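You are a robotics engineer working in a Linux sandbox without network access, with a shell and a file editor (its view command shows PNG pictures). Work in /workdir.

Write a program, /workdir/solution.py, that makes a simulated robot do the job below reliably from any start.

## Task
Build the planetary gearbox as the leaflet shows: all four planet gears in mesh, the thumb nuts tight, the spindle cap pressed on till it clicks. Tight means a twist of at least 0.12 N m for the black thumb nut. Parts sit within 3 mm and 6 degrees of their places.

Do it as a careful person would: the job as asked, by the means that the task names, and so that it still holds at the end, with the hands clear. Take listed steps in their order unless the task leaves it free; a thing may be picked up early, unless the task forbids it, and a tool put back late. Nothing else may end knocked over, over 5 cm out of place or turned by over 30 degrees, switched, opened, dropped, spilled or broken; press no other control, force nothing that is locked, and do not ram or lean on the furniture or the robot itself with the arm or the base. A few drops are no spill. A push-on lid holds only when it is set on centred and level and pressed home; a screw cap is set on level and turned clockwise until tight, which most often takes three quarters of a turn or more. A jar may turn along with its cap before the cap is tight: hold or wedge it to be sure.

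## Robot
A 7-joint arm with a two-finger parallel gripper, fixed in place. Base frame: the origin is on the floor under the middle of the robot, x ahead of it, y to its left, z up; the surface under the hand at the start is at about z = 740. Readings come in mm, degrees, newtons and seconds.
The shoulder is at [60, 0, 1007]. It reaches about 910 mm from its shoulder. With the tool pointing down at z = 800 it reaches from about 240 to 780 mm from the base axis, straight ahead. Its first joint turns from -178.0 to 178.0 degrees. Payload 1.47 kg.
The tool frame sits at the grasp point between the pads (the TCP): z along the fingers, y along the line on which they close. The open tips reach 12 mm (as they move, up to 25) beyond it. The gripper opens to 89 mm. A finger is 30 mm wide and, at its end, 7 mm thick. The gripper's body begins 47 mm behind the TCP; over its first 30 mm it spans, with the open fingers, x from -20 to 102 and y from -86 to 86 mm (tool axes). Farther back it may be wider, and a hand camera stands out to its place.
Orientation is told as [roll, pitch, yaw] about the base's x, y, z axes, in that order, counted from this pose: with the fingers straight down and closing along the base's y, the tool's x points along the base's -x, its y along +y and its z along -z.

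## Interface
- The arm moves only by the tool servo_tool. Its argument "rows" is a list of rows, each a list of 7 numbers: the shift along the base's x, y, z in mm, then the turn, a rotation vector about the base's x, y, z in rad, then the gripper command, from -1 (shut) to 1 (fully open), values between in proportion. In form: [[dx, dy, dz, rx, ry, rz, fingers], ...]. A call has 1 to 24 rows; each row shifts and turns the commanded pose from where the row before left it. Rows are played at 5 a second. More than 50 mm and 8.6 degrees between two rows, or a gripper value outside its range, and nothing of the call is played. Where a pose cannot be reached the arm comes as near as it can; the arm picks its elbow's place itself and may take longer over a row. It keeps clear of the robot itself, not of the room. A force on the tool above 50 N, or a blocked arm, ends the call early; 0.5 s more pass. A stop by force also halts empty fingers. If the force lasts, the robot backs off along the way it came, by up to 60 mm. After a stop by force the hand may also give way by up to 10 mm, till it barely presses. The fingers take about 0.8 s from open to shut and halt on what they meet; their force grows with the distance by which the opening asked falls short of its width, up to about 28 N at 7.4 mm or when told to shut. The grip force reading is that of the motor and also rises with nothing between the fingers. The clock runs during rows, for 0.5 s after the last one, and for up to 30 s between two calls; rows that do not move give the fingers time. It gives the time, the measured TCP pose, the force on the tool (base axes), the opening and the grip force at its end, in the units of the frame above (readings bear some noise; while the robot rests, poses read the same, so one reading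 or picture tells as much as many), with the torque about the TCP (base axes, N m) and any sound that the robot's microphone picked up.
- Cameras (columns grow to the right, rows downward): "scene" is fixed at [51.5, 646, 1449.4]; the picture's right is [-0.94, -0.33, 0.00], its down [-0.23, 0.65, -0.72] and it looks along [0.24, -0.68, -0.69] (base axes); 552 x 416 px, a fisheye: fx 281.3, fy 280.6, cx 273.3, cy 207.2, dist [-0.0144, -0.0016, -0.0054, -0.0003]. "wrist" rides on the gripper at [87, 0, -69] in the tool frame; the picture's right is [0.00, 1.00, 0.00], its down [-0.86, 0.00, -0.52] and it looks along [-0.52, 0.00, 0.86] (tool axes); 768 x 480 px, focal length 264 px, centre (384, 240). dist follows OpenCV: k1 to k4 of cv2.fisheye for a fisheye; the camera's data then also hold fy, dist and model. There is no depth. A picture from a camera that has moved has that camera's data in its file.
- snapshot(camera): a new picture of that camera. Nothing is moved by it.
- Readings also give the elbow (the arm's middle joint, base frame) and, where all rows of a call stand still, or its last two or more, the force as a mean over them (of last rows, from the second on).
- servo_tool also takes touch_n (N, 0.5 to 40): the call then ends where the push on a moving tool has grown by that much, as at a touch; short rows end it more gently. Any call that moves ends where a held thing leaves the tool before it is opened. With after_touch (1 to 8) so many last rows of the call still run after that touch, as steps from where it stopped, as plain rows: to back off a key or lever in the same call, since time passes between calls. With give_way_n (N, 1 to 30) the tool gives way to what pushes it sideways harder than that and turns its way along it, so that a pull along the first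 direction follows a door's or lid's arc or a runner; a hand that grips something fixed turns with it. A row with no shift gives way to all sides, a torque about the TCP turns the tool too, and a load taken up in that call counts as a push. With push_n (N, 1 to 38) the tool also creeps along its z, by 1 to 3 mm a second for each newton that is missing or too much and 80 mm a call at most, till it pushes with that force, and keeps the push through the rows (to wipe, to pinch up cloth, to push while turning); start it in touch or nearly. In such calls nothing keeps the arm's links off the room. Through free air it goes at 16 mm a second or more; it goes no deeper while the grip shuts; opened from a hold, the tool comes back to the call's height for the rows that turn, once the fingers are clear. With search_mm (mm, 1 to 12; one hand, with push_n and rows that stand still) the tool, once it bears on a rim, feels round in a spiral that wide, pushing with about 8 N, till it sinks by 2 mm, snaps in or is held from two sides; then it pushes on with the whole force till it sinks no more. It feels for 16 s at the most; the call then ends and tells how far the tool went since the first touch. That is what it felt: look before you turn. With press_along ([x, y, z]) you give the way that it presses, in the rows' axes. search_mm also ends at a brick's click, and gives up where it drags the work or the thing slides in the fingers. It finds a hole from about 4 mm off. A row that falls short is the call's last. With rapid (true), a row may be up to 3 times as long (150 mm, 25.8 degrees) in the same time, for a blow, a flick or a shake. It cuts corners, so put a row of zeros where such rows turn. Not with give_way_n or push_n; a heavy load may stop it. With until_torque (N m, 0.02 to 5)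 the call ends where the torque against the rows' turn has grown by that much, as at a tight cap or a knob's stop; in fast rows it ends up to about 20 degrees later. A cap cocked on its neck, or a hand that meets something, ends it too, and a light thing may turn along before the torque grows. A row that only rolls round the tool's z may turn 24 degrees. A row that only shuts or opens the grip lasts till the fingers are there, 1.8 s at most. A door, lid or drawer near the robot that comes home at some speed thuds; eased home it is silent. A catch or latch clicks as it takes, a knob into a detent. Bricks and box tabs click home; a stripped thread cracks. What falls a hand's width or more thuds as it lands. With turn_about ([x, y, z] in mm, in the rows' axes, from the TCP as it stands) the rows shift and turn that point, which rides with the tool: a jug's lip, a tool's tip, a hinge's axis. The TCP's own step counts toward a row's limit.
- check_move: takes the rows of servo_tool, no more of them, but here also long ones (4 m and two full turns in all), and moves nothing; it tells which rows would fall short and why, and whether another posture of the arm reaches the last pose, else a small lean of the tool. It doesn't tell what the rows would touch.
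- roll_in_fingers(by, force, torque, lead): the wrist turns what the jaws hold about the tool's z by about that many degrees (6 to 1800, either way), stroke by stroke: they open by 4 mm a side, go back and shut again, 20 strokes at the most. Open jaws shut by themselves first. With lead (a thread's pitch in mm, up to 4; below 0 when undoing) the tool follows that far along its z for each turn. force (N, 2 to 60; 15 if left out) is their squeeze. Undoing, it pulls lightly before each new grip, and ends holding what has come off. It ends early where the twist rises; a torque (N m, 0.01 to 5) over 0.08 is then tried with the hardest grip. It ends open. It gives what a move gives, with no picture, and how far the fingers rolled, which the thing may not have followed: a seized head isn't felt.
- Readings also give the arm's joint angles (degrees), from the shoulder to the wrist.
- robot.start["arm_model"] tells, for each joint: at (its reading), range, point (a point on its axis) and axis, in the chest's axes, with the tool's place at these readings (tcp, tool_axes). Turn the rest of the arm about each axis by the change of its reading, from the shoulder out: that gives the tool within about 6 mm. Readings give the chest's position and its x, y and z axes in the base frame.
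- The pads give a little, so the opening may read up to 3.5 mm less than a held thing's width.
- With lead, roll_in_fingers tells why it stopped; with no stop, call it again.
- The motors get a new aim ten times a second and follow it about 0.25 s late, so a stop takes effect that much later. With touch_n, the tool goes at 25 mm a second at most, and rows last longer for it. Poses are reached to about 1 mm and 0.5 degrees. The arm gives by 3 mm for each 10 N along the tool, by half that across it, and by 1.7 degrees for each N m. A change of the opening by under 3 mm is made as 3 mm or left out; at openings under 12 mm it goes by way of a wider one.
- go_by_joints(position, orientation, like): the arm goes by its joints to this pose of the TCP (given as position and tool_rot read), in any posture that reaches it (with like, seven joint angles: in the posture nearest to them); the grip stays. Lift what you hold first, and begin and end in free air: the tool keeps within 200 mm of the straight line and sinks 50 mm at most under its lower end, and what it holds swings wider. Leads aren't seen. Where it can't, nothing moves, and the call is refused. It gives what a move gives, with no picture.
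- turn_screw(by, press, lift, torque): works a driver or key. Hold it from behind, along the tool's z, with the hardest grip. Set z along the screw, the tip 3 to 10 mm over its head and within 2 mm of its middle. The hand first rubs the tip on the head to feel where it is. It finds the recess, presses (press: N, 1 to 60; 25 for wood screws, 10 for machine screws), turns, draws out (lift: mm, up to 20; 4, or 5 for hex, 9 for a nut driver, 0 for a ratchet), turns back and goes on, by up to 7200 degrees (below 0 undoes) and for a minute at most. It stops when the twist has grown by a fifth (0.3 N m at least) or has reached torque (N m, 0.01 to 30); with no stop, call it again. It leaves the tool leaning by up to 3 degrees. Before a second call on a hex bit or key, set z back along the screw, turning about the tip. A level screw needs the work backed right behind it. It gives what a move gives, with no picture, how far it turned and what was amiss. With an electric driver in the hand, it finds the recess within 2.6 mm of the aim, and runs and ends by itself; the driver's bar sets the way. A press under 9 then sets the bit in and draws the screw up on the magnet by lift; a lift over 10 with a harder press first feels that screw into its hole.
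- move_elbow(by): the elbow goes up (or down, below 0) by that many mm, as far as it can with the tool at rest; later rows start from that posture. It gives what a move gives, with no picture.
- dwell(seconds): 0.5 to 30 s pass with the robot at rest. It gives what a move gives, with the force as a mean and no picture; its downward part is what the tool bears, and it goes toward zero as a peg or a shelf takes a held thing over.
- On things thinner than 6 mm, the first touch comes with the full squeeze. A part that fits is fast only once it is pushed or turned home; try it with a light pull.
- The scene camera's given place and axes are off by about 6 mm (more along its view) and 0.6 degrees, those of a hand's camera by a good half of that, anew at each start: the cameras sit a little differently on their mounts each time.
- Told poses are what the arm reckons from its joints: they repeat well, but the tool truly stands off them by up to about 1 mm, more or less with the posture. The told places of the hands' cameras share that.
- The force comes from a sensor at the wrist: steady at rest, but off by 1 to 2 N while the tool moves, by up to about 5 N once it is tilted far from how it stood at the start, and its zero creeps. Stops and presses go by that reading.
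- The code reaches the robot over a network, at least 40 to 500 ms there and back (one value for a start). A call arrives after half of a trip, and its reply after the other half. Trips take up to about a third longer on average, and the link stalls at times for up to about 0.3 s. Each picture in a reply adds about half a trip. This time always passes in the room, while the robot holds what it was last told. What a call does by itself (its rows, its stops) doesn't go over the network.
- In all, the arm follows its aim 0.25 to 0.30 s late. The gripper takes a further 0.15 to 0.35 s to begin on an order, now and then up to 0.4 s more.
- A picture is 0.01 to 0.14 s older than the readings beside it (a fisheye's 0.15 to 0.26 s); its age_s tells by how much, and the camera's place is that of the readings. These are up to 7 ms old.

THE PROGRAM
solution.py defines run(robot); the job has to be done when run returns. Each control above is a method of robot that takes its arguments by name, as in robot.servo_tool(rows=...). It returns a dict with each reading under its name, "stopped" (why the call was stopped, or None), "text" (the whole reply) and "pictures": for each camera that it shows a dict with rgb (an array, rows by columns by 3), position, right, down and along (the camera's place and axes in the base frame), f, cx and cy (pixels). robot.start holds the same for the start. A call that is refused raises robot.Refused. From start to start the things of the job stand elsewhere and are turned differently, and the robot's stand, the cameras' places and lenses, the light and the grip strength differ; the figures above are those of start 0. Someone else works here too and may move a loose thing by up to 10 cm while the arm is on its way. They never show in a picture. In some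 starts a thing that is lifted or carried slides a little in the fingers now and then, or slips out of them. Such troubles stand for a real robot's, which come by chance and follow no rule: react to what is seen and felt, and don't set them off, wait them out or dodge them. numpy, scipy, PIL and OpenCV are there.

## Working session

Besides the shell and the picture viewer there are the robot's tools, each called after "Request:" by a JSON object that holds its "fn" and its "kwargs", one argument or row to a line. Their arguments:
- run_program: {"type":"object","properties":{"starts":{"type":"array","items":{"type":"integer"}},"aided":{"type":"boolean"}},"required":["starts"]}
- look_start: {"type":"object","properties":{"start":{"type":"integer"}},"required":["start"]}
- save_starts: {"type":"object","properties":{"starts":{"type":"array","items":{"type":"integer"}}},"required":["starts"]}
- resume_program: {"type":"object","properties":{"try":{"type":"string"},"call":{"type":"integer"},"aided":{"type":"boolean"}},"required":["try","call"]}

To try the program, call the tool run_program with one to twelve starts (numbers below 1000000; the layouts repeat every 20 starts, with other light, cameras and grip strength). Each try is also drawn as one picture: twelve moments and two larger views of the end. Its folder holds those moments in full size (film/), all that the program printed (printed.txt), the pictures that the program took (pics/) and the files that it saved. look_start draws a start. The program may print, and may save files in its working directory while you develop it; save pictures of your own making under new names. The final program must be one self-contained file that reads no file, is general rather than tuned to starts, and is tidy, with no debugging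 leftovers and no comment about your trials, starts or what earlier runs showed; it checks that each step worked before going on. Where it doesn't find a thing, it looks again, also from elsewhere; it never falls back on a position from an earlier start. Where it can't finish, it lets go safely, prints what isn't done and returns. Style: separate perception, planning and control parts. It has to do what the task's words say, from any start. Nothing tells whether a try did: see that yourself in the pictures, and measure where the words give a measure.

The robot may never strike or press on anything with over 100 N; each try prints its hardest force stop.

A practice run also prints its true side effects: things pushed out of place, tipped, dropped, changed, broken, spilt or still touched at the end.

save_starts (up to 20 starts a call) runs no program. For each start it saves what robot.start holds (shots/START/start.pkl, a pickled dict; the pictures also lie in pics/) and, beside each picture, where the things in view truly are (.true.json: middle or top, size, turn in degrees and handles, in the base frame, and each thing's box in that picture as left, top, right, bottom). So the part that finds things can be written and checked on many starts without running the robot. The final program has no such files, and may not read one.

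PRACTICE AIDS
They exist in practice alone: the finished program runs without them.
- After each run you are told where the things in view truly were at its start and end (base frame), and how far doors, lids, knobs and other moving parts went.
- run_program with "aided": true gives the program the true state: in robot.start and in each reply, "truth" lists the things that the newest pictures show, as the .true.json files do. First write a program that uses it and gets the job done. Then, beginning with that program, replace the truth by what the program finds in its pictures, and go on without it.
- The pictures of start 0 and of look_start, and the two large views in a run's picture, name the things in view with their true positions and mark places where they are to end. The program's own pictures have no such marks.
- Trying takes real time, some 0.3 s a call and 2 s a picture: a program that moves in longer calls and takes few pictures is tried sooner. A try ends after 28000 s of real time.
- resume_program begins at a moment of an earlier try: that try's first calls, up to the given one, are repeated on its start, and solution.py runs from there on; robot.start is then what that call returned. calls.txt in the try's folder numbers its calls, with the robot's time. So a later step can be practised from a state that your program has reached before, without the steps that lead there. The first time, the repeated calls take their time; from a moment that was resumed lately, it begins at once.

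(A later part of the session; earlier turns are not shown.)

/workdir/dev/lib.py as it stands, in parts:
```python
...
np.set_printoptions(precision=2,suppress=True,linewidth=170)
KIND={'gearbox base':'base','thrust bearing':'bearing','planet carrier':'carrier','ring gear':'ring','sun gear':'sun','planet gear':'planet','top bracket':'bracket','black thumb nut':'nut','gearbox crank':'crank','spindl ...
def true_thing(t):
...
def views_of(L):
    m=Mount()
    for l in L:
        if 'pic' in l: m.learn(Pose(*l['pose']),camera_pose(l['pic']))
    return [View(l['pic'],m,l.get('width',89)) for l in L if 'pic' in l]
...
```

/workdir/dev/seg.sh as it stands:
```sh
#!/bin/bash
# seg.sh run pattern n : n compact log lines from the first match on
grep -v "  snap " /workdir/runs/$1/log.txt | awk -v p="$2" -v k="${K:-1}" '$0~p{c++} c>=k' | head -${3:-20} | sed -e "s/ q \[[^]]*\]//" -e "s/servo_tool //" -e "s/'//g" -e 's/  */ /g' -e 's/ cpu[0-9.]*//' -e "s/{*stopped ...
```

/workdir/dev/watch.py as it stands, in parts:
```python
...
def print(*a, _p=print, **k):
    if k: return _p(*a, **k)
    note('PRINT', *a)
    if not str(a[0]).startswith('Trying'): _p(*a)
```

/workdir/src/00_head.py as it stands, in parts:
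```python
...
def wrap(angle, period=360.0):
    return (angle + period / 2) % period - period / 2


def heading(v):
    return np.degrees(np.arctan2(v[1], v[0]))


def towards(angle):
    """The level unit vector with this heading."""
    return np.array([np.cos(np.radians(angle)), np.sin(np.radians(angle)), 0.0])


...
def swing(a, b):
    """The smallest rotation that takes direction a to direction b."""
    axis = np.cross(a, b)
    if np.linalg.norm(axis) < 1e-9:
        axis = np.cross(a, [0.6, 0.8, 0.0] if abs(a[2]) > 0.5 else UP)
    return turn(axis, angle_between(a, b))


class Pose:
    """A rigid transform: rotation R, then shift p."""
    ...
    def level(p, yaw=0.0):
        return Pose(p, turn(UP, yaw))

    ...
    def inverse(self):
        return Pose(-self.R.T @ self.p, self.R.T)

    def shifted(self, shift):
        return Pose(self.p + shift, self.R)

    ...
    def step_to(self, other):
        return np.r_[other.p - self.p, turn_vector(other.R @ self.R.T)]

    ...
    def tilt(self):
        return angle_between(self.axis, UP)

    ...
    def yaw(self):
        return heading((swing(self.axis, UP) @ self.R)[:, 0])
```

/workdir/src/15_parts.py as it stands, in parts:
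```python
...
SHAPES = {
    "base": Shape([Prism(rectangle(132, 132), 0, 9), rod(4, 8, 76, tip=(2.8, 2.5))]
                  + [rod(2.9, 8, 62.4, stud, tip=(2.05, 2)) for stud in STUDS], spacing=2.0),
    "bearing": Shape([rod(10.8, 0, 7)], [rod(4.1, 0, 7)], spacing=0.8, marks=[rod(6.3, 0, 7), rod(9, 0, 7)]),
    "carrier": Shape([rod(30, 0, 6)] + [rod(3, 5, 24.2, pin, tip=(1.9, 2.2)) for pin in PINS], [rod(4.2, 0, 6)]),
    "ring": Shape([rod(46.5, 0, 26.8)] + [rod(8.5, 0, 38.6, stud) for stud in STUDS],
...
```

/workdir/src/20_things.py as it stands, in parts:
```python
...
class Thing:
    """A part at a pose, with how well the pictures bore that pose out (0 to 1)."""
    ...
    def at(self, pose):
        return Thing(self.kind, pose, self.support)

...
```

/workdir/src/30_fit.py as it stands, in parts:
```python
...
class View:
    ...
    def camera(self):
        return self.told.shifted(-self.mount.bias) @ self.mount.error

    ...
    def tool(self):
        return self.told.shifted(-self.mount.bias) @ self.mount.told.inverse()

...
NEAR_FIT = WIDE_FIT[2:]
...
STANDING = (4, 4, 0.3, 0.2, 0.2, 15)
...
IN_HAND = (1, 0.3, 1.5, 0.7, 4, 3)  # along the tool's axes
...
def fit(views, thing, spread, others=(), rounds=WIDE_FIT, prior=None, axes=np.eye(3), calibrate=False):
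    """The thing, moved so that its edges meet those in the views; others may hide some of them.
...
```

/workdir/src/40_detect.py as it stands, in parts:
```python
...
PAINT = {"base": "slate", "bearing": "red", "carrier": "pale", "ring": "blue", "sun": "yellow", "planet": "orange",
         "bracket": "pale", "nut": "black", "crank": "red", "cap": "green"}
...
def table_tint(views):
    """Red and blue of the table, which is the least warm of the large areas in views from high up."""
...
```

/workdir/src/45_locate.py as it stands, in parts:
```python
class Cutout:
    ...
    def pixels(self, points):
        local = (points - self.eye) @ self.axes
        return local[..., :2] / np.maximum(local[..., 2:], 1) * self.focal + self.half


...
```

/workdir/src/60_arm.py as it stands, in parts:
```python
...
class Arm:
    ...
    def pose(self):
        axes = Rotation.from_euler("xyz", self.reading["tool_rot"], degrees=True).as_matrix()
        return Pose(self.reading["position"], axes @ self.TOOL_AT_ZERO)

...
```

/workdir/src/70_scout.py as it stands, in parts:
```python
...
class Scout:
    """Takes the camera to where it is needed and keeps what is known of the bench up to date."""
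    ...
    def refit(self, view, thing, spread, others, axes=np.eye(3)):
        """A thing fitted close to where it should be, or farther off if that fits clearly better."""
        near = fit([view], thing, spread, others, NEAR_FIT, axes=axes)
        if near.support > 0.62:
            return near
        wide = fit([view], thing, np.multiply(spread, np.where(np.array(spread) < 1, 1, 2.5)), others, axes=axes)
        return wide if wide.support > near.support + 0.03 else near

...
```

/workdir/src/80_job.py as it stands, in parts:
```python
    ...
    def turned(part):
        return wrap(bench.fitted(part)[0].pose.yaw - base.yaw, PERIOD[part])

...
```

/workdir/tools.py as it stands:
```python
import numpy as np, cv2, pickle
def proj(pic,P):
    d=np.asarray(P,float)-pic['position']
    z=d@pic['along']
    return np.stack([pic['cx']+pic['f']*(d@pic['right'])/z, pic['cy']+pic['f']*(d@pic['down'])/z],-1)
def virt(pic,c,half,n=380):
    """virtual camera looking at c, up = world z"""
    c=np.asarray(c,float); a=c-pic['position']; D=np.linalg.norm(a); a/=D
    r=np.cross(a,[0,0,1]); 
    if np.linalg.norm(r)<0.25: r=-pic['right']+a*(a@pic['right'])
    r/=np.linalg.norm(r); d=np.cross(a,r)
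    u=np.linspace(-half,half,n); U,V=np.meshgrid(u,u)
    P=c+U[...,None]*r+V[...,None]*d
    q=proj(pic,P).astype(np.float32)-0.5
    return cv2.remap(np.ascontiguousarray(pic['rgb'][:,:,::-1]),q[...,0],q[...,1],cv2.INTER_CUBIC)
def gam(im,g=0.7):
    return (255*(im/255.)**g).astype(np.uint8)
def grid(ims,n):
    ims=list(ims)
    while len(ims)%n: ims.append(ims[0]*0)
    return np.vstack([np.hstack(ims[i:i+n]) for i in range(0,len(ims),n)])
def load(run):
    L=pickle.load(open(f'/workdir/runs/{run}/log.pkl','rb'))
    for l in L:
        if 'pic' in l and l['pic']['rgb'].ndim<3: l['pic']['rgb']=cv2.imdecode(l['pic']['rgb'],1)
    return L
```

```bash
cd /workdir && K=2 dev/seg.sh 015_start41 "choose \\\\(sun" 10;  K=2 dev/seg.sh 015_start57 "choose \\\\(sun" 9; K=1 dev/seg.sh 015_start55 "choose \\\\(sun" 12; grep -B6 "fingers did not" runs/015_start{42,50,56,58,59}/log.txt -h | grep -A1 "touch_n" | sed -e "s/ q \[[^]]*\]//" -e "s/servo_tool //" -e "s/'//g" -e 's/  */ /g' | cut -c1-170
```

```text
[208s #136] == choose (sun) -> (<sun p[402.67 542.1 765.88] yaw45.8 tilt102.8 s0.66>,<grip w28 c1.0 lean105 p[15.9 9.1 2.1]>,False)
[213s #137] {n: 6,d: [61.3,-0.4,-7.2]} -> [401.3,537.9,842.7] [-0.1,-2.1,-104.3] F [-0.05,0.03,-0.33] T [0.0,0.0,0.01] w 35.9 0.0 
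[213s #138] == seen sun [-0.1 -0.6 -0.3] [ 0.4 0.3 -0.4] s0.67
[214s #139] {n: 3,d: [0.1,-1.6,-34.8]} -> [401.1,537.0,807.8] [-0.6,-2.1,-104.4] F [-0.3,-0.1,-0.2] T [0.01,-0.04,0.01] w 35.9 0.1 
[216s #140] {touch_n: 5,n: 6,d: [-0.0,-1.5,-24.9]} -> [402.4,535.3,783.0] [-0.3,-1.8,-104.8] F [-0.4,-0.1,0.0] T [0.02,-0.05,0.01] w 35.9 0.1 
[218s #141] {n: 2,d: [0.0,0.0,0.0]} -> [402.4,535.4,783.2] [-0.3,-1.8,-104.8] F [-0.2,-0.02,-0.08] T [-0.02,-0.03,0.01] w 27.3 27.5 
[219s #142] {n: 4,d: [0.0,0.0,46.3]} -> [401.5,535.2,829.1] [-0.3,-1.7,-104.8] F [-0.1,0.2,-0.2] T [-0.02,-0.01,0.0] w 27.3 28.0 
[219s #143] == check_held p[ 5.8 -0. 17.7] axis[-55.5 -0.6] yaw114.8 s0.69
[219s #143] >> set_down ()
[224s #144] {n: 21,d: [-32.9,-107.8,-25.5]} -> [369.3,428.2,804.0] [-0.1,-1.8,15.2] F [-0.14,0.13,-0.62] T [0.01,-0.02,0.01] w 27.3 27.5 
[205s #137] == choose (sun) -> (<sun p[318.6 313.07 753.48] yaw45.9 tilt86.9 s0.71>,<grip w18 c1.6 lean60 p[ -0. -19.1 30.2]>,False)
[213s #138] {n: 19,d: [22.3,17.9,-22.3]} -> [279.1,352.4,827.8] [0.2,-26.6,-44.3] F [-0.11,-0.29,-0.63] T [0.01,-0.06,0.03] w 26.9 0.1 
[213s #139] == seen sun [ 1.1 -1.1 -0.3] [ 0.2 -0.8 0.3] s0.79
[215s #140] {n: 3,d: [10.9,-12.5,-31.9]} -> [289.6,340.0,795.7] [0.5,-27.6,-44.4] F [-0.2,-0.4,-0.5] T [0.03,-0.05,0.04] w 26.9 0.0 
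[217s #141] {touch_n: 5,n: 7,d: [8.8,-7.9,-22.1]} -> [298.5,331.8,774.0] [0.8,-27.2,-44.0] F [-0.9,-0.3,-0.4] T [0.03,-0.14,0.07] w 27.3 1.2 
[219s #142] {n: 2,d: [0.0,0.0,0.0]} -> [298.1,332.3,774.4] [0.8,-27.1,-44.0] F [-1.05,-0.49,-0.04] T [0.05,-0.12,0.08] w 26.1 20.9 
[221s #143] {n: 2,d: [0.0,0.0,0.0]} -> [298.8,332.1,773.7] [0.9,-27.2,-44.2] F [-0.79,-0.59,-0.11] T [0.04,-0.13,0.07] w 27.3 0.1 
[222s #144] {n: 4,d: [-16.9,15.6,44.4]} -> [281.9,348.0,818.3] [0.9,-27.2,-44.1] F [-0.5,-0.6,-0.9] T [0.03,-0.12,0.06] w 27.3 0.0 
[222s #144] !! SETBACK the fingers did not get round the sun
[224s #122] == choose (sun) -> (<sun p[ 85.35 392.93 756.82] yaw15.9 tilt102.9 s0.65>,<grip w18 c2.0 lean75 p[19. 10.7 21.5]>,False)
[233s #123] {n: 24,d: [-159.7,76.8,-23.1]} -> [153.0,303.6,841.4] [0.3,-0.3,-32.5] F [-0.2,0.0,-0.1] T [0.0,-0.04,0.0] w 26.8 0.1 
[238s #124] {n: 22,d: [-106.5,51.2,-15.4]} -> [45.9,354.5,825.3] [0.3,-28.0,45.1] F [-0.03,-0.12,-0.24] T [0.05,-0.02,0.02] w 26.8 0.0 
[238s #125] == seen sun [ 0.2 0.3 -0.7] [ 1.1 -0.3 -0.1] s0.75
[241s #126] {n: 3,d: [13.0,11.4,-31.3]} -> [58.9,365.7,794.2] [0.3,-28.7,45.2] F [-0.3,-0.1,-0.1] T [0.03,-0.04,0.01] w 26.8 0.0 
[243s #127] {touch_n: 5,n: 7,d: [8.4,8.9,-22.1]} -> [67.2,375.4,772.1] [0.6,-29.1,44.6] F [-0.1,-0.3,0.0] T [0.04,-0.01,0.04] w 26.8 0.1 
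[245s #128] {n: 2,d: [0.0,0.0,0.0]} -> [67.2,375.2,772.1] [0.6,-29.1,44.6] F [-0.11,-0.19,0.18] T [0.02,-0.01,0.02] w 26.8 27.8 
[247s #129] {n: 2,d: [0.0,0.0,0.0]} -> [67.2,375.2,772.1] [0.6,-29.1,44.6] F [-0.08,-0.18,0.13] T [0.03,0.0,0.02] w 27.6 1.3 
[248s #130] {n: 4,d: [-16.7,-17.4,43.8]} -> [50.4,357.3,815.5] [0.6,-29.1,44.6] F [-0.1,0.0,-0.1] T [0.02,0.0,0.01] w 27.6 2.0 
[248s #130] !! SETBACK the fingers did not get round the sun
[248s #130] PRINT Trying again: the fingers did not get round the sun.
[248s #130] >> find (sun,[ 70.92 378.41 752.12])
[162s #97] {touch_n: 5, n: 7, d: [0.4, 0.5, -25.6]} -> [247.2, 444.7, 769.5] [-0.4, -0.4, -144.7] F [0.3, 0.0, 0.2] T [0.0, 0.04, 0.0] w 68.8 0.1 
[163s #98] {n: 2, d: [0.0, 0.0, 0.0]} -> [247.6, 445.7, 773.3] [0.0, -0.3, -144.5] F [0.44, -0.96, 3.87] T [-0.05, 0.02, 0.0] w 0.0 22.3 {stops so far: 1, the hardest at 
--
[803s #403] {touch_n: 5, n: 6, d: [0.4, -0.3, -24.6]} -> [646.1, 184.3, 785.8] [-0.1, -0.4, 173.8] F [0.3, 0.3, 0.3] T [-0.08, 0.06, 0.01] w 24.4 0.0 
[805s #404] {n: 2, d: [0.0, 0.0, 0.0]} -> [646.1, 184.3, 785.9] [-0.2, -0.4, 173.8] F [0.35, 0.2, 0.26] T [-0.05, 0.08, 0.01] w 0.0 20.9 
--
[269s #171] {touch_n: 5, n: 6, d: [-0.2, 0.0, -24.7]} -> [633.5, 138.5, 789.0] [-0.1, 0.0, -159.7] F [0.2, -0.6, -0.5] T [0.09, 0.04, 0.01] w 20.9 0.1 
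[270s #172] {n: 2, d: [0.0, 0.0, 0.0]} -> [633.5, 138.5, 789.0] [-0.1, 0.0, -159.7] F [0.09, -0.7, -0.4] T [0.12, 0.02, 0.01] w 0.0 22.7 
--
[914s #427] {touch_n: 5, n: 7, d: [0.2, -0.4, -25.2]} -> [665.0, 12.0, 778.3] [0.2, -0.2, 179.2] F [0.8, 0.4, 0.4] T [-0.07, 0.12, 0.01] w 27.4 0.0 
[916s #428] {n: 2, d: [0.0, 0.0, 0.0]} -> [665.0, 12.0, 778.4] [0.2, -0.2, 179.2] F [0.68, 0.43, 0.49] T [-0.07, 0.1, 0.01] w 0.0 21.2 
--
[379s #206] {touch_n: 5, n: 7, d: [-0.0, 0.5, -25.1]} -> [266.9, 487.5, 789.3] [-0.2, -0.1, -105.5] F [0.5, 0.6, 0.0] T [-0.09, 0.07, 0.0] w 23.2 0.0 
[381s #207] {n: 2, d: [0.0, 0.0, 0.0]} -> [267.0, 487.5, 789.4] [-0.2, -0.1, -105.5] F [0.51, 0.5, -0.04] T [-0.1, 0.07, 0.0] w 0.0 22.1 
```

```bash
cd /workdir && grep "==\|!!" runs/015_start42/log.txt | grep -A2 -B2 "no longer" | grep -v "== find\|^--" | head -16 | cut -c1-150; grep "==\|!!" runs/015_start42/log.txt | grep -v "== find" | awk '/nut slipped/{c=1} c' | grep -v "check_\|lower" | cut -c1-150 | head -34
```

```text
[203s #120] == choose (ring) -> (<ring p[169.35 599.5  748.81] yaw110.5 tilt8.6 s0.79>, <grip w17 c0.6 lean0 p[ 0.  63.5 39.2]>, True)  cpu0.1
[206s #122] == seen ring [ 0.5 -0.2  0.1] [-0.5 -0.9  0.5] s0.14
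[206s #122] !! SETBACK the ring is no longer where it was
[214s #128] == inspect (ring, [163.53 609.25]) -> <ring p[164.03 607.45 748.76] yaw107.9 tilt8.5 s0.77>  cpu0.8
[245s #143] == choose (sun) -> (<sun p[156.53 391.33 748.66] yaw14.6 tilt0.3 s0.75>, <grip w18 c0.0 lean0 p[ 0.   0.  45.7]>, True)  cpu1.1
[250s #145] == seen sun [-1.1  1.8 -0. ] [0.  0.  0.7] s0.34
[250s #145] !! SETBACK the sun is no longer where it was
[257s #151] == inspect (sun, [151.49 398.42]) -> <sun p[152.12 399.33 748.76] yaw15.6 tilt0.3 s0.76>  cpu1.6
[335s #193] == choose (planet) -> (<planet p[119.21 427.84 748.98] yaw11.9 tilt0.1 s0.76>, <grip w14 c0.0 lean0 p[ 0.   0.  40.1]>, True)  cpu1.5
[340s #195] == seen planet [-1.4  2.6 -0.1] [ 0.  -0.1  1.7] s0.36
[340s #195] !! SETBACK the planet is no longer where it was
[346s #201] == inspect (planet, [114.2  434.85]) -> <planet p[114.11 434.93 748.86] yaw12.8 tilt0.2 s0.77>  cpu1.9
[375s #216] == choose (planet) -> (<planet p[ 32.69 494.72 746.44] yaw-1.9 tilt27.9 s0.77>, <grip w14 c0.0 lean0 p[ 0.   0.  40.1]>, True)  cpu1.8
[382s #218] == seen planet [ 0.4 -0.2 -0.3] [ 0.6 -1.4 -0.9] s0.37
[382s #218] !! SETBACK the planet is no longer where it was
[390s #224] == inspect (planet, [ 25.53 502.57]) -> <planet p[ 27.91 499.81 746.62] yaw0.4 tilt30.0 s0.75>  cpu0.7
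[592s #313] !! SETBACK the nut slipped out of the fingers
[601s #320] == inspect (nut, [300.11 232.13]) -> None  cpu1.4
[607s #324] == inspect (nut, [381.11  31.13]) -> None  cpu1.0
[623s #334] == inspect (nut, [289.61 265.13]) -> <nut p[295.09 232.21 739.67] yaw-2.6 tilt66.0 s0.53>  cpu2.4
[623s #334] == choose (nut) -> (<nut p[510.93  54.79 748.99] yaw-13.7 tilt0.1 s0.76>, <grip w24 c0.5 lean0 p[ 0.   0.  32.6]>, True)  cpu1.3
[631s #336] == seen nut [ 0.1  0.2 -0. ] [-0.  -0.1  1.2] s0.73
[750s #382] == tighten () -> True  cpu0.0
[752s #385] == seen nut [-0.1 -0.6 -1.5] [-0.4 -0.1  0.6] s0.77
[752s #385] == let_go   TRUTH base [345.0, 288.0, 778.0] y93 t0; nut [291.0, 285.0, 803.0] y-6 t0; nut [375.0, 243.0, 803.0] y-78 t0 cpu0.2
[752s #385] !! SETBACK the hand cannot get at the nut
[764s #391] == inspect (nut, [350.34  55.82]) -> None  cpu1.2
[776s #399] == inspect (nut, [296.34 232.82]) -> <nut p[287.92 205.41 832.89] yaw12.3 tilt129.2 s0.51>  cpu3.1
[776s #399] == choose (nut) -> (<nut p[287.92 205.41 832.89] yaw12.3 tilt129.2 s0.51>, <grip w24 c1.0 lean130 p[-10.4  -6.6  -0.6]>, False)  cpu0.6
[782s #401] == seen nut [ 1.   1.7 -0.1] [ 0.5 -0.5 -0. ] s0.26
[782s #401] !! SETBACK the nut is no longer where it was
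[789s #407] == inspect (nut, [361.77 228.23]) -> <nut p[374.12 236.54 786.74] yaw3.4 tilt91.3 s0.59>  cpu1.1
[789s #407] == choose (nut) -> (<nut p[374.12 236.54 786.74] yaw3.4 tilt91.3 s0.59>, <grip w24 c2.0 lean60 p[ 0.3 12.9 27.5]>, False)  cpu0.6
[797s #409] == seen nut [1.8 7.2 0.2] [ 0.4  0.  -0.2] s0.37
[797s #409] !! SETBACK the nut is no longer where it was
[808s #415] == inspect (nut, [351.39  59.54]) -> None  cpu1.4
[814s #419] == inspect (nut, [292.89 335.54]) -> None  cpu1.6
[822s #425] == inspect (nut, [286.89 266.54]) -> None  cpu1.1
[831s #431] == inspect (nut, [490.89 -90.46]) -> None  cpu1.1
[837s #435] == inspect (nut, [379.89 218.54]) -> None  cpu1.5
[846s #441] == inspect (nut, [204.39 209.54]) -> None  cpu1.2
[852s #445] == inspect (nut, [400.89 244.04]) -> None  cpu1.8
[861s #451] == inspect (nut, [411.39 238.04]) -> None  cpu1.6
[869s #457] == inspect (nut, [286.89 311.54]) -> None  cpu1.6
[875s #461] == inspect (nut, [348.39 349.04]) -> None  cpu1.4
[884s #467] == inspect (nut, [409.89 226.04]) -> None  cpu1.7
[893s #473] == inspect (nut, [405.39 346.04]) -> None  cpu1.7
[901s #479] == inspect (nut, [394.89 359.54]) -> None  cpu1.7
[907s #483] == inspect (nut, [364.89 359.54]) -> None  cpu1.6
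[923s #493] == inspect (nut, [636.39 302.54]) -> None  cpu2.0
```

```bash
cd /workdir && cat >> dev/lib.py <<'E'
import re
def run_data(run):
    """log entries, calibrated views, tint, log text"""
    L=load(run); V=views_of(L); txt=open(f'/workdir/runs/{run}/log.txt').read()
    e=[np.array(eval(x)) for x in re.findall(r'array\((\[[^\]]*\])\)',[l for l in txt.splitlines() if '== find_base' in l][0])]
    V[0].mount.error=Pose(e[0],Rotation.from_rotvec(np.radians(e[1])).as_matrix())
    return L,V,table_tint(V[:4]),txt
def upto(L,V,n,k=2): return [v for l,v in zip(L,V) if l['n']<=n][-k:]
def crop(v,c,half=60,n=380):
    cut=swing(v.camera.axis,c-v.camera.p)@v.camera.R; u=np.linspace(-half,half,n)
    px=v.pixels(np.array(c)+np.stack(np.meshgrid(u,u),-1)@cut[:,:2].T).astype(np.float32)
    return gam(cv2.remap(np.ascontiguousarray(v.rgb[:,:,::-1]),px,None,cv2.INTER_CUBIC))
E
cat > tmp/t13.py <<'E'
exec(open('/workdir/dev/lib.py').read())
L,V,tint,txt=run_data('015_start42')
print({(t['name'],tuple(t['centre']),t['yaw'],t.get('tilt'),tuple(t['size'])) for l in L if 313<l['n']<400 for t in l['truth'] if 'nut' in t['name']})
c=np.array([295,232,752.]); cv2.imwrite('tmp/a.png',np.hstack([crop(v,c,70,320) for v in upto(L,V,320)+upto(L,V,334)]))
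E
python tmp/t13.py
```

```text
{('black thumb nut', (511.0, 55.0, 756.0), -42.0, 0, (25.0, 25.0, 14.0)), ('black thumb nut', (291.0, 285.0, 803.0), -6.0, 0, (25.0, 25.0, 14.0)), ('black thumb nut', (375.0, 243.0, 803.0), -78.0, 0, (25.0, 25.0, 14.0)), ('black thumb nut', (111.0, 164.0, 58.0), 2.0, 90, (25.0, 25.0, 14.0)), ('black thumb nut', (376.0, 242.0, 835.0), 123.0, 1, (25.0, 25.0, 14.0)), ('black thumb nut', (511.0, 55.0, 802.0), -42.0, 0, (25.0, 25.0, 14.0))}
```

View /workdir/tmp/a.png

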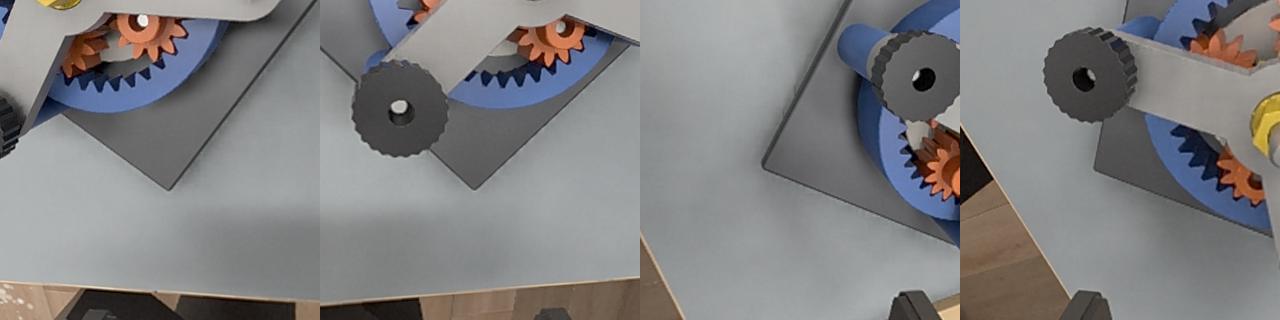

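```bash
cd /workdir && for r in 014_start47 014_start58 015_start41 015_start57 015_start56 015_start58 015_start42; do grep -A40 "slipped out" runs/$r/log.txt | grep ">> find\|== find" | head -2 | cut -c1-110 | tr '\n' ' '; echo; done; W=170 dev/seg.sh 015_start45 "choose \\\\(planet" 400 | grep "== lower\|!!\|choose\|check_built\|search" | head -40
```

```text
[131s #88] >> find (bearing, [ 405.51 -100.07  827.76]) [137s #94] == find  -> <bearing p[ 415.18 -161.55  750.61] yaw1.0 tilt0.5 s0.82>  cpu0.7 
[178s #98] >> find (bearing, [493.17 294.39 830.51]) [185s #104] == find  -> <bearing p[425.44 318.06 747.41] yaw-1.5 tilt38.5 s0.70>  cpu0.7 
[202s #130] >> find (sun, [463.85 377.33 832.56]) [208s #136] == find  -> <sun p[402.67 542.1  765.88] yaw45.8 tilt102.8 s0.66>  cpu1.3 
[200s #131] >> find (sun, [394.82 253.98 831.86]) [205s #137] == find  -> <sun p[318.6  313.07 753.48] yaw45.9 tilt86.9 s0.71>  cpu1.7 
[314s #203] >> find (planet, [197.51 515.72 799.87]) [320s #209] == find  -> <planet p[161.61 533.28 749.15] yaw8.3 tilt0.1 s0.74>  cpu1.0 
[440s #234] >> find (nut, [588.02 178.83 822.13]) [447s #240] == find  -> <nut p[588.72 178.52 748.73] yaw-19.0 tilt0.1 s0.75>  cpu0.6 
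[593s #314] >> find (nut, [419.11 201.13 830.29]) [623s #334] == find  -> <nut p[295.09 232.21 739.67] yaw-2.6 tilt66.0 s0.53>  cpu5.0 
[227s #135] == choose (planet) -> (<planet p[642.5 28.6 749.22] yaw17.1 tilt0.1 s0.62>,<grip w14 c0.0 lean0 p[ 0. 0. 40.1]>,True)
[243s #144] == check_built -> True [(base,[402.7,267.4],-15.0,0.67),(carrier,[402.7,268.0],0.1,0.66),(sun,[402.7,268.2],-1.1,0.5)]
[249s #146] == lower -> -2.2
[253s #149] == check_built -> True [(base,[402.8,267.6],-14.9,0.67),(carrier,[402.9,268.4],-0.1,0.67),(sun,[402.7,268.3],-0.3,0.53)]
[253s #149] == choose (planet) -> (<planet p[579.48 64.08 748.97] yaw-6.1 tilt0.3 s0.63>,<grip w14 c0.0 lean0 p[ 0. 0. 40.1]>,True)
[276s #159] == check_built -> True [(base,[404.2,268.2],-14.9,0.67),(carrier,[403.6,268.5],-0.1,0.68),(sun,[403.5,268.4],1.4,0.6)]
[281s #161] == lower -> -1.7
[285s #164] == check_built -> True [(base,[404.2,268.3],-14.9,0.67),(carrier,[403.4,268.5],-1.1,0.69),(sun,[403.6,268.5],0.4,0.65)]
[285s #164] == choose (planet) -> (<planet p[122.41 396. 749.31] yaw-9.9 tilt0.8 s0.65>,<grip w14 c0.0 lean0 p[ 0. 0. 40.1]>,True)
[309s #174] == check_built -> True [(base,[403.3,269.8],-14.9,0.67),(carrier,[403.0,269.2],-1.0,0.71),(sun,[403.4,269.3],0.3,0.62)]
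[315s #176] == lower -> -1.4
[318s #179] == check_built -> True [(base,[403.2,269.5],-14.9,0.67),(carrier,[403.0,268.6],-1.9,0.71),(sun,[402.7,268.9],-0.9,0.63)]
[318s #179] == choose (planet) -> (<planet p[ 74.88 435.68 749.2 ] yaw-10.0 tilt0.8 s0.64>,<grip w14 c0.0 lean0 p[ 0. 0. 40.1]>,True)
[343s #189] == check_built -> True [(base,[401.7,268.8],-14.9,0.67),(carrier,[402.4,268.3],-0.6,0.69),(sun,[401.8,268.7],-1.3,0.54)]
[348s #191] == lower -> 11.7
[351s #193] == lower -> 12.2
[354s #196] == check_built -> True [(base,[401.9,268.9],-14.9,0.67),(carrier,[403.1,268.3],-2.5,0.67),(sun,[402.4,268.6],-8.2,0.49)]
[359s #198] == lower -> 12.0
[362s #200] == lower -> 12.6
[365s #202] == lower -> 12.4
[368s #204] == lower -> 12.4
[371s #206] == lower -> 12.5
[375s #208] == lower -> 12.4
[378s #211] == check_built -> True [(base,[401.8,268.8],-14.9,0.67),(carrier,[403.3,268.3],-4.7,0.65),(sun,[402.3,268.5],-16.5,0.48)]
[383s #213] == lower -> 12.2
[386s #215] == lower -> 12.3
[389s #217] == lower -> 12.3
[392s #219] == lower -> 12.0
[395s #221] == lower -> 12.3
[399s #223] == lower -> 12.2
[409s #224] {push_n: 10,search_mm: 3,press_along: [0,0,-1],n: 3,d: [0.0,0.0,0.0]} -> [428.0,259.0,813.7] [-1.7,-2.7,166.0] F [-0.89,0.65,7.88] T [-0.02,0.19,0.04] w 14.0 
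[412s #226] !! SETBACK the planet did not go down onto its seat
[429s #237] == choose (planet) -> (<planet p[242. 487.89 749.46] yaw2.1 tilt0.7 s0.67>,<grip w14 c0.0 lean0 p[ 0. 0. 40.1]>,True)
[447s #246] == check_built -> True [(base,[401.6,268.9],-14.9,0.67),(carrier,[402.8,268.6],-4.2,0.65),(sun,[402.1,268.2],-18.3,0.51)]
[451s #248] == lower -> 12.2
[455s #250] == lower -> 11.7
[458s #252] == lower -> 12.1
[461s #254] == lower -> 12.3
[464s #256] == lower -> 13.0
[468s #258] == lower -> -2.0
```

```bash
cd /workdir && cat > tmp/t14.py <<'E'
exec(open('/workdir/dev/lib.py').read())
import pickle
for run in sys.argv[1:]:
    L=pickle.load(open(f'runs/{run}/log.pkl','rb')); byn={l['n']:l for l in L}; kind=None; out=[]; held=None
    for line in open(f'runs/{run}/log.txt'):
        m=re.match(r'\[\d+s #(\d+)\] == (\w+) (.*)',line)
        if not m: continue
        n,w,rest=int(m[1]),m[2],m[3]
        if w=='choose': kind=re.match(r'\((\w+)',rest)[1]
        if kind!='planet': continue
        if w=='check_held': held=float(re.search(r'yaw(-?[\d.]+)',rest)[1])
        if w=='check_built' and held is not None and 'True' in rest:
            l=byn[n]; tool=Pose(*l['pose']); T=l['truth']
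            g=lambda nm:min([t for t in T if t['name']==nm],key=lambda t:np.linalg.norm(np.array(t['centre'])-tool([0,0,40])),default=None)
            b,c,s,p=map(g,('gearbox base','planet carrier','sun gear','planet gear'))
            B=eval(rest[rest.index('['):rest.rindex(']')+1]); est=heading(tool.R@towards(held))
            out.append(f"[p{wrap(est-p['yaw'],30):.0f} c{wrap(B[1][2]+B[0][2]-c['yaw'],90):.0f} s{wrap(B[2][2]+B[0][2]-s['yaw'],30) if s else 99:.0f}]"); held=None
        if w=='lower': out.append(rest.split()[1])
    print(run[-2:],' '.join(out))
E
python tmp/t14.py $(ls runs | grep 015_)
```

```text
41 
42 [p0 c0 s0] -1.9 [p1 c1 s1] -1.6 [p1 c0 s0] -1.5 [p1 c0 s0] -0.9
45 [p0 c0 s-0] -2.2 [p0 c0 s2] -1.7 [p-2 c-1 s0] -1.4 [p-1 c0 s-0] 11.7 12.2 [p-2 c1 s-0] 12.0 12.6 12.4 12.4 12.5 12.4 [p-1 c0 s1] 12.2 12.3 12.3 12.0 12.3 12.2 [p-1 c-0 s2] 12.2 11.7 12.1 12.3 13.0 -2.0
47 [p1 c0 s0] -1.8 [p-0 c0 s-1] -0.8 [p-0 c-1 s-0] -0.4 [p0 c1 s0] -0.3
48 [p-0 c0 s-0] -1.7 [p-1 c-1 s-1] [p-1 c-0 s-1] 13.6 -1.5 [p-0 c0 s0] -0.4 [p-1 c1 s0] -1.2
50 [p1 c1 s0] -2.1 [p-0 c0 s-1] 15.2 16.3 17.1 0.6 [p-1 c0 s1] -0.5 [p-0 c-0 s1] -1.8
53 [p-0 c0 s-0] -1.6 [p0 c1 s0] -0.7 [p1 c-0 s0] -1.5 [p-0 c1 s-0] -1.9
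55 
56 [p0 c-0 s0] -1.7 [p1 c0 s0] -1.5 [p-0 c0 s0] -1.2 [p-0 c1 s-0] -1.5
57 
58 [p-1 c0 s0] -0.9 [p1 c0 s0] -1.5 [p0 c0 s0] -1.4 [p-0 c0 s-0] -1.4
59 [p-0 c0 s0] -0.7 [p-0 c-0 s-1] 16.8 [p-1 c-0 s-0] 13.6 -1.3 [p0 c-0 s-0] -1.4 [p0 c0 s-0] -1.5
```

```bash
cd /workdir && W=150 dev/seg.sh 015_start45 "#188\\\\]" 26 | grep -v "== lower" ; cat > tmp/t13.py <<'E'
exec(open('/workdir/dev/lib.py').read())
L,V,tint,txt=run_data('015_start45')
c=np.array([420,262,785.]); cv2.imwrite('tmp/a.png',np.hstack([crop(upto(L,V,n,1)[0],c,55,420) for n in (189,196,262)]))
for n in (189,196,211,246,262):
    l=[l for l in L if l['n']<=n][-1]; print(l['n'],[(t['name'][:8],t['centre'],t['yaw'],t.get('tilt')) for t in l['truth'] if np.linalg.norm(np.array(t['centre'][:2])-[403,267])<40 and t['name'][:8] in('planet g','gearbox ')])
E
python tmp/t13.py | sed -e "s/\.0//g" -e "s/'//g"
```

```text
[343s #188] {n: 24,d: [352.8,-174.9,34.1]} -> [427.4,262.5,870.4] [0.3,-2.7,166.6] F [1.04,0.05,-0.09] T [-0.02,0.14,0.01] w 14.0 28.2 
[343s #189] == check_held p[-1.2 0.1 43.5] axis[-4. 0.3] yaw106.3 s0.44
[343s #189] == check_built -> True [(base,[401.7,268.8],-14.9,0.67),(carrier,[402.4,268.3],-0.6,0.69),(sun,[401.8,268.7],-1.3,0.54)]
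[346s #190] {n: 7,d: [2.3,-1.2,-41.9]} -> [429.6,261.9,828.4] [0.0,-3.6,167.1] F [1.11,0.25,-0.12] T [-0.02,0.15,0.02] w 14.0 28.0 
[348s #191] {touch_n: 6,n: 10,d: [0.1,-0.6,-26.1]} -> [429.4,261.9,818.0] [0.2,-4.0,167.1] F [-0.1,0.5,0.2] T [-0.01,0.19,0.01] w 14.0 28.1 TOUCH r5
[349s #192] {n: 3,d: [0.3,-0.6,1.5]} -> [430.8,260.5,820.1] [0.1,-3.9,167.1] F [0.41,0.51,0.71] T [-0.04,0.11,0.01] w 14.0 27.3 
[351s #193] {touch_n: 13,n: 10,d: [-1.1,0.8,-17.8]} -> [430.2,261.8,818.5] [0.2,-4.0,167.1] F [0.0,0.0,1.8] T [-0.01,0.18,0.01] w 14.0 28.1 TOUCH r5
[353s #194] {n: 4,d: [0.0,0.0,52.8]} -> [429.9,260.5,870.8] [0.2,-3.9,167.1] F [1.0,0.3,-0.1] T [-0.04,0.15,0.0] w 14.0 28.0 
[354s #195] {n: 5,d: [-0.2,0.8,0.5]} -> [430.6,261.6,871.5] [0.7,-4.1,167.1] F [0.78,0.12,0.1] T [-0.02,0.11,0.0] w 14.0 27.5 
[354s #196] == check_held p[-1.1 0.3 43.3] axis[-4.5 -0.3] yaw107.9 s0.44
[354s #196] == check_built -> True [(base,[401.9,268.9],-14.9,0.67),(carrier,[403.1,268.3],-2.5,0.67),(sun,[402.4,268.6],-8.2,0.49)]
[357s #197] {n: 7,d: [-0.2,-1.0,-43.2]} -> [429.5,260.3,828.0] [-0.3,-4.4,172.1] F [1.14,-0.15,-0.33] T [0.02,0.13,0.01] w 14.0 27.7 
[359s #198] {touch_n: 6,n: 10,d: [0.9,0.3,-25.9]} -> [429.9,260.8,818.1] [-0.3,-4.4,172.1] F [0.2,-0.1,1.2] T [0.0,0.15,0.01] w 14.0 27.7 TOUCH r6
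[361s #199] {n: 3,d: [0.5,-0.2,1.5]} -> [430.6,260.4,819.4] [-0.3,-4.4,172.1] F [0.32,0.26,0.3] T [0.01,0.15,0.01] w 14.0 27.9 
[362s #200] {touch_n: 13,n: 10,d: [-0.2,0.2,-17.3]} -> [430.6,260.9,818.7] [-0.3,-4.4,172.1] F [0.4,0.1,1.5] T [-0.02,0.2,0.01] w 14.0 28.4 TOUCH r5
[364s #201] {n: 3,d: [-0.2,0.1,1.5]} -> [430.1,260.2,819.6] [-0.4,-4.5,177.2] F [0.61,0.32,0.23] T [-0.04,0.13,0.0] w 14.0 28.2 
[365s #202] {touch_n: 8,n: 10,d: [0.3,0.8,-17.5]} -> [430.2,261.3,818.5] [-0.4,-4.6,177.2] F [0.5,0.0,1.0] T [0.0,0.18,0.01] w 14.0 27.3 TOUCH r4
[367s #203] {n: 4,d: [0.1,-1.1,1.5]} -> [431.0,259.2,820.0] [-0.3,-4.3,167.1] F [0.72,0.25,0.27] T [0.02,0.17,0.01] w 14.0 27.8 
[368s #204] {touch_n: 8,n: 10,d: [-0.7,1.0,-17.9]} -> [430.4,260.1,818.5] [-0.3,-4.3,167.1] F [0.7,0.0,1.3] T [0.0,0.22,0.01] w 14.0 27.8 TOUCH r4
[370s #205] {n: 4,d: [0.0,1.3,1.5]} -> [430.8,260.7,819.7] [-0.1,-4.8,-177.8] F [0.74,0.19,0.34] T [0.0,0.14,0.0] w 14.0 27.8 
189 [(gearbox , [403, 268, 778], -15, 0), (planet g, [427, 262, 841], -149, 2), (planet g, [397, 245, 774], 122, 0), (planet g, [380, 275, 774], 91, 0), (planet g, [409, 291, 774], -30, 0)]
196 [(gearbox , [403, 268, 778], -15, 0), (planet g, [429, 261, 843], -149, 4), (planet g, [396, 246, 774], 124, 0), (planet g, [381, 276, 774], 94, 0), (planet g, [410, 291, 774], -28, 0)]
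211 [(gearbox , [403, 268, 778], -15, 0), (planet g, [429, 260, 842], -145, 4), (planet g, [395, 246, 774], 129, 0), (planet g, [381, 276, 774], 98, 0), (planet g, [411, 291, 774], -23, 0)]
246 [(gearbox , [403, 268, 778], -15, 0), (planet g, [427, 260, 841], -141, 2), (planet g, [395, 246, 774], 132, 0), (planet g, [380, 276, 774], 101, 0), (planet g, [411, 291, 774], -22, 0)]
261 [(gearbox , [403, 268, 778], -15, 0), (planet g, [426, 261, 774], -145, 0), (planet g, [396, 246, 774], 128, 0), (planet g, [380, 275, 774], 97, 0), (planet g, [410, 291, 774], -26, 0)]
```

View /workdir/tmp/a.png

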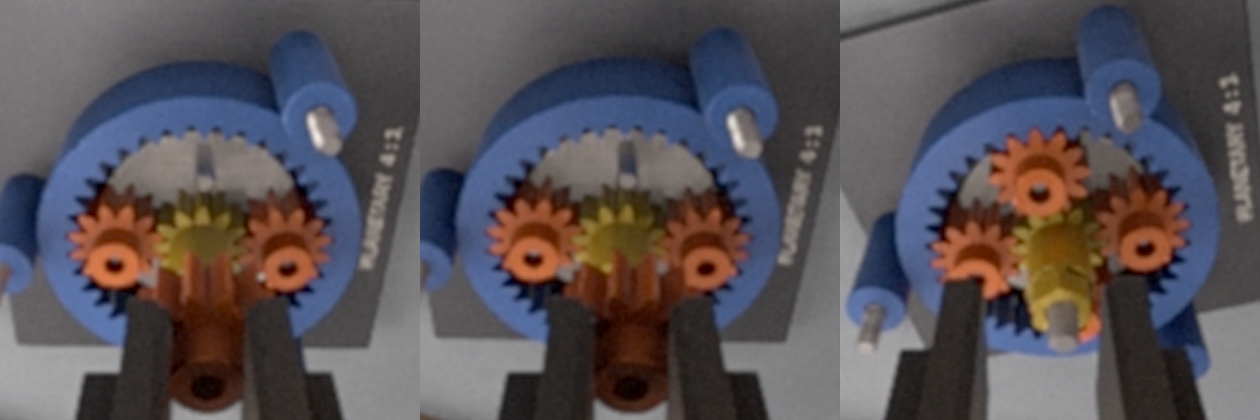

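```bash
cd /workdir && cat > tmp/t15.py <<'E'
exec(open('/workdir/dev/lib.py').read())
import pickle
cases=[]
for run in sorted(glob.glob('runs/015_*')):
    run=run[5:]; L,V,tint,txt=run_data(run); idx={l['n']:i for i,l in enumerate(L)}; part=None
    for line in txt.splitlines():
        m=re.match(r'\[\d+s #(\d+)\] == (\w+) (.*)',line)
        if m and m[2]=='choose':
            g=re.match(r'\((\w+)\) -> \(<\w+ p\[([^\]]*)\] yaw(\S+) tilt(\S+) .*<grip w(\d+)',m[3]); kind=g[1]
            part=Thing(kind,Pose.level(np.fromstring(g[2],sep=' '),float(g[3]))) if float(g[4])<2 else None; prior=None; k=0
        if m and m[2]=='seen' and part and prior is None and kind in m[3]:
            part=Scout.refit(None,V[idx[int(m[1])]],part,STANDING,[])
        g=re.search(r"-> (\[[^\]]*\]) (\[[^\]]*\]) F.* w (\S+) (\S+) q",line)
        if g and part and prior is None and float(g[4])>15:
            tool=Pose(eval(g[1]),Rotation.from_euler('xyz',eval(g[2]),degrees=True).as_matrix()@np.diag([-1.,1,-1])); prior=tool.inverse()@part.pose
        if m and m[2]=='check_held' and part and prior is not None:
            i=idx[int(m[1])]; v=V[i]; est=part.at(v.tool@prior)
            T=[t for t in L[i]['truth'] if KIND.get(t['name'])==kind and np.linalg.norm(t['centre']-est.middle)<25]
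            if T:
                t=T[0]; s=SHAPES[kind]; c=(s.low+s.high)/2
                d=v.tool.R.T@(np.array(t['centre'])-est.pose(c))
                cases.append(dict(run=run,n=int(m[1]),k=k,kind=kind,prior=prior,view=v,d=d,tilt=t.get('tilt',0),t=t,log=m[3])); k+=1
for c in cases: v=c['view']; v.__dict__.pop('smooth',None); v.__dict__.pop('unmasked',None)
pickle.dump(cases,open('tmp/held.pk','wb'))
for kind in PAINT:
    C=[c for c in cases if c['kind']==kind]
    if C: D=np.array([c['d'] for c in C]); print(kind,len(C),'truth-prior mean',D.mean(0).round(1),'sd',D.std(0).round(1),[(c['run'][-2:],c['n'],c['d'].round(1).tolist(),c['tilt']) for c in C if np.abs(c['d']-np.median(D,0)).max()>1.8 or c['tilt']>2][:7])
E
python tmp/t15.py
```

```text
bearing 24 truth-prior mean [-0.1 -0.1 -0.1] sd [0.4 0.5 0.4] [('45', 88, [0.2, -0.5, 0.2], 3)]
carrier 19 truth-prior mean [ 0.2 -0.4 -0.2] sd [0.5 0.6 0.6] []
ring 15 truth-prior mean [ 3.4  2.1 -0.1] sd [5.4 8.1 1.2] [('45', 114, [-0.1, 14.7, -1.1], 0), ('45', 116, [0.0, 14.6, -0.4], 0), ('48', 115, [12.6, -7.3, -1.4], 0), ('48', 117, [12.5, -7.1, -1.1], 1), ('57', 115, [12.4, -7.3, -0.2], 0), ('57', 117, [12.0, -6.5, -0.0], 0), ('58', 117, [-0.3, 0.3, 2.8], 4)]
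sun 20 truth-prior mean [-0.1  0.2 -0.2] sd [0.3 0.4 0.4] []
planet 71 truth-prior mean [-0.   0.1 -0.1] sd [0.5 0.6 0.5] [('45', 196, [0.4, 0.8, -0.9], 4), ('45', 211, [0.6, 1.1, -0.0], 4)]
bracket 21 truth-prior mean [ 20.7 -11.6  -0.9] sd [0.5 0.7 0.5] [('42', 247, [22.4, -11.5, 0.4], 2), ('45', 277, [20.5, -9.7, -1.3], 0)]
nut 49 truth-prior mean [-0.1 -0.1 -0.3] sd [0.6 0.6 0.5] []
crank 16 truth-prior mean [ 0.  -0.1 -0.1] sd [0.5 0.5 0.4] []
cap 16 truth-prior mean [ 0.1 -0.   0.3] sd [0.5 0.7 0.6] []
```

```bash
cd /workdir && cat > tmp/t16.py <<'E'
exec(open('/workdir/dev/lib.py').read())
import pickle
C=pickle.load(open('tmp/held.pk','rb')); R={}
FIRM=(0.3,0.3,0.3,0.3,0.5,1.0)
for c in C:
    v=c['view']; tool=v.tool; row=[]
    for pert in (np.zeros(6),np.r_[0,0,2.,0,0,0],np.r_[1.5,0,0,0,0,0],np.r_[0,0,0,0,np.radians(4),0]):
        pr=c['prior'].turned(Rotation.from_rotvec(pert[3:]).as_matrix(),np.array([0,0,21.])).shifted(-pert[:3]); th=Thing(c['kind'],tool@pr)
        a=fit([v],th,FIRM,(),NEAR_FIT,axes=tool.R); b=Scout.refit(None,v,th,IN_HAND,(),tool.R)
        e=lambda t:c['prior'].step_to(tool.inverse()@t.pose)
        row.append([a.support,b.support-a.support,np.linalg.norm(e(a)[:2]),np.linalg.norm(e(b)[:2]),e(b)[2],np.degrees(e(b)[4])])
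    R.setdefault(c['kind'],[]).append(row)
    v.__dict__.pop('smooth',None)
for k,r in R.items():
    r=np.array(r); q=lambda x:np.percentile(x,[5,50,95]).round(2)
    print(k,'firm',q(r[:,0,0]),'gain',q(r[:,0,1]),'xy firm',q(r[:,0,2])[1:],'loose',q(r[:,0,3])[1:],'z',q(r[:,0,4]),'lean',q(r[:,0,5]))
    print('     slid gain',*[q(r[:,i,1])[:2] for i in (1,2,3)],'firm xy err',*[q(r[:,i,2])[1:] for i in (1,2,3)])
E
python tmp/t16.py
```

```text
bearing firm [0.63 0.76 0.8 ] gain [-0.    0.    0.01] xy firm [0.23 0.83] loose [0.3  0.86] z [-0.15  0.23  0.69] lean [-1.09  0.37  0.82]
     slid gain [-0.  0.] [-0.  0.] [0.01 0.01] firm xy err [0.86 1.07] [0.81 1.15] [0.39 0.93]
carrier firm [0.55 0.67 0.73] gain [-0.    0.    0.08] xy firm [0.4 0.6] loose [0.45 0.74] z [-0.19  0.21  0.73] lean [-0.31  0.04  0.23]
     slid gain [-0.01  0.01] [-0.  0.] [0.03 0.06] firm xy err [0.87 1.12] [0.65 0.93] [0.46 0.68]
sun firm [0.58 0.65 0.71] gain [-0.    0.    0.01] xy firm [0.13 0.46] loose [0.56 0.91] z [0.  0.9 1.2] lean [0.2  0.49 1.05]
     slid gain [0.   0.02] [0.   0.01] [0.02 0.06] firm xy err [0.74 0.91] [0.82 1.11] [1.27 1.58]
planet firm [0.46 0.6  0.7 ] gain [0.   0.01 0.02] xy firm [0.26 0.59] loose [0.49 0.89] z [0.43 0.91 1.53] lean [1.09 1.73 2.72]
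     slid gain [0.01 0.02] [0.   0.01] [0.   0.01] firm xy err [0.84 1.  ] [0.77 1.17] [1.08 1.39]
bracket firm [0.62 0.73 0.79] gain [-0.  0.  0.] xy firm [0.32 1.42] loose [0.35 1.42] z [0.05 0.36 1.04] lean [-0.26 -0.09  0.09]
     slid gain [0.   0.01] [-0.  0.] [0.08 0.25] firm xy err [0.43 1.42] [0.37 1.44] [0.77 1.19]
nut firm [0.52 0.63 0.77] gain [-0.    0.    0.01] xy firm [0.29 0.9 ] loose [0.4  0.83] z [0.09 0.41 0.81] lean [0.11 0.56 1.09]
     slid gain [0.   0.01] [-0.  0.] [0.01 0.03] firm xy err [0.98 1.24] [0.84 1.07] [0.87 1.27]
ring firm [0.38 0.76 0.78] gain [-0.    0.    0.35] xy firm [0.27 0.82] loose [0.27 1.14] z [-0.02  0.38  3.78] lean [-3.62 -0.12 -0.05]
     slid gain [0.01 0.03] [-0.02  0.  ] [0.11 0.51] firm xy err [0.29 0.58] [0.25 1.45] [2.08 2.23]
crank firm [0.56 0.66 0.73] gain [-0.  0.  0.] xy firm [0.38 0.72] loose [0.43 0.76] z [-0.04  0.25  0.57] lean [-0.78 -0.37  0.24]
     slid gain [-0.    0.01] [-0.  0.] [0.03 0.05] firm xy err [0.9  1.09] [0.64 0.92] [0.68 1.23]
cap firm [0.52 0.61 0.71] gain [-0.  0.  0.] xy firm [0.44 1.01] loose [0.41 1.  ] z [0.08 0.59 1.  ] lean [-1.53 -0.18  0.53]
     slid gain [-0.    0.06] [-0.    0.01] [0.03 0.05] firm xy err [1.   1.13] [0.75 1.25] [0.84 1.08]
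```

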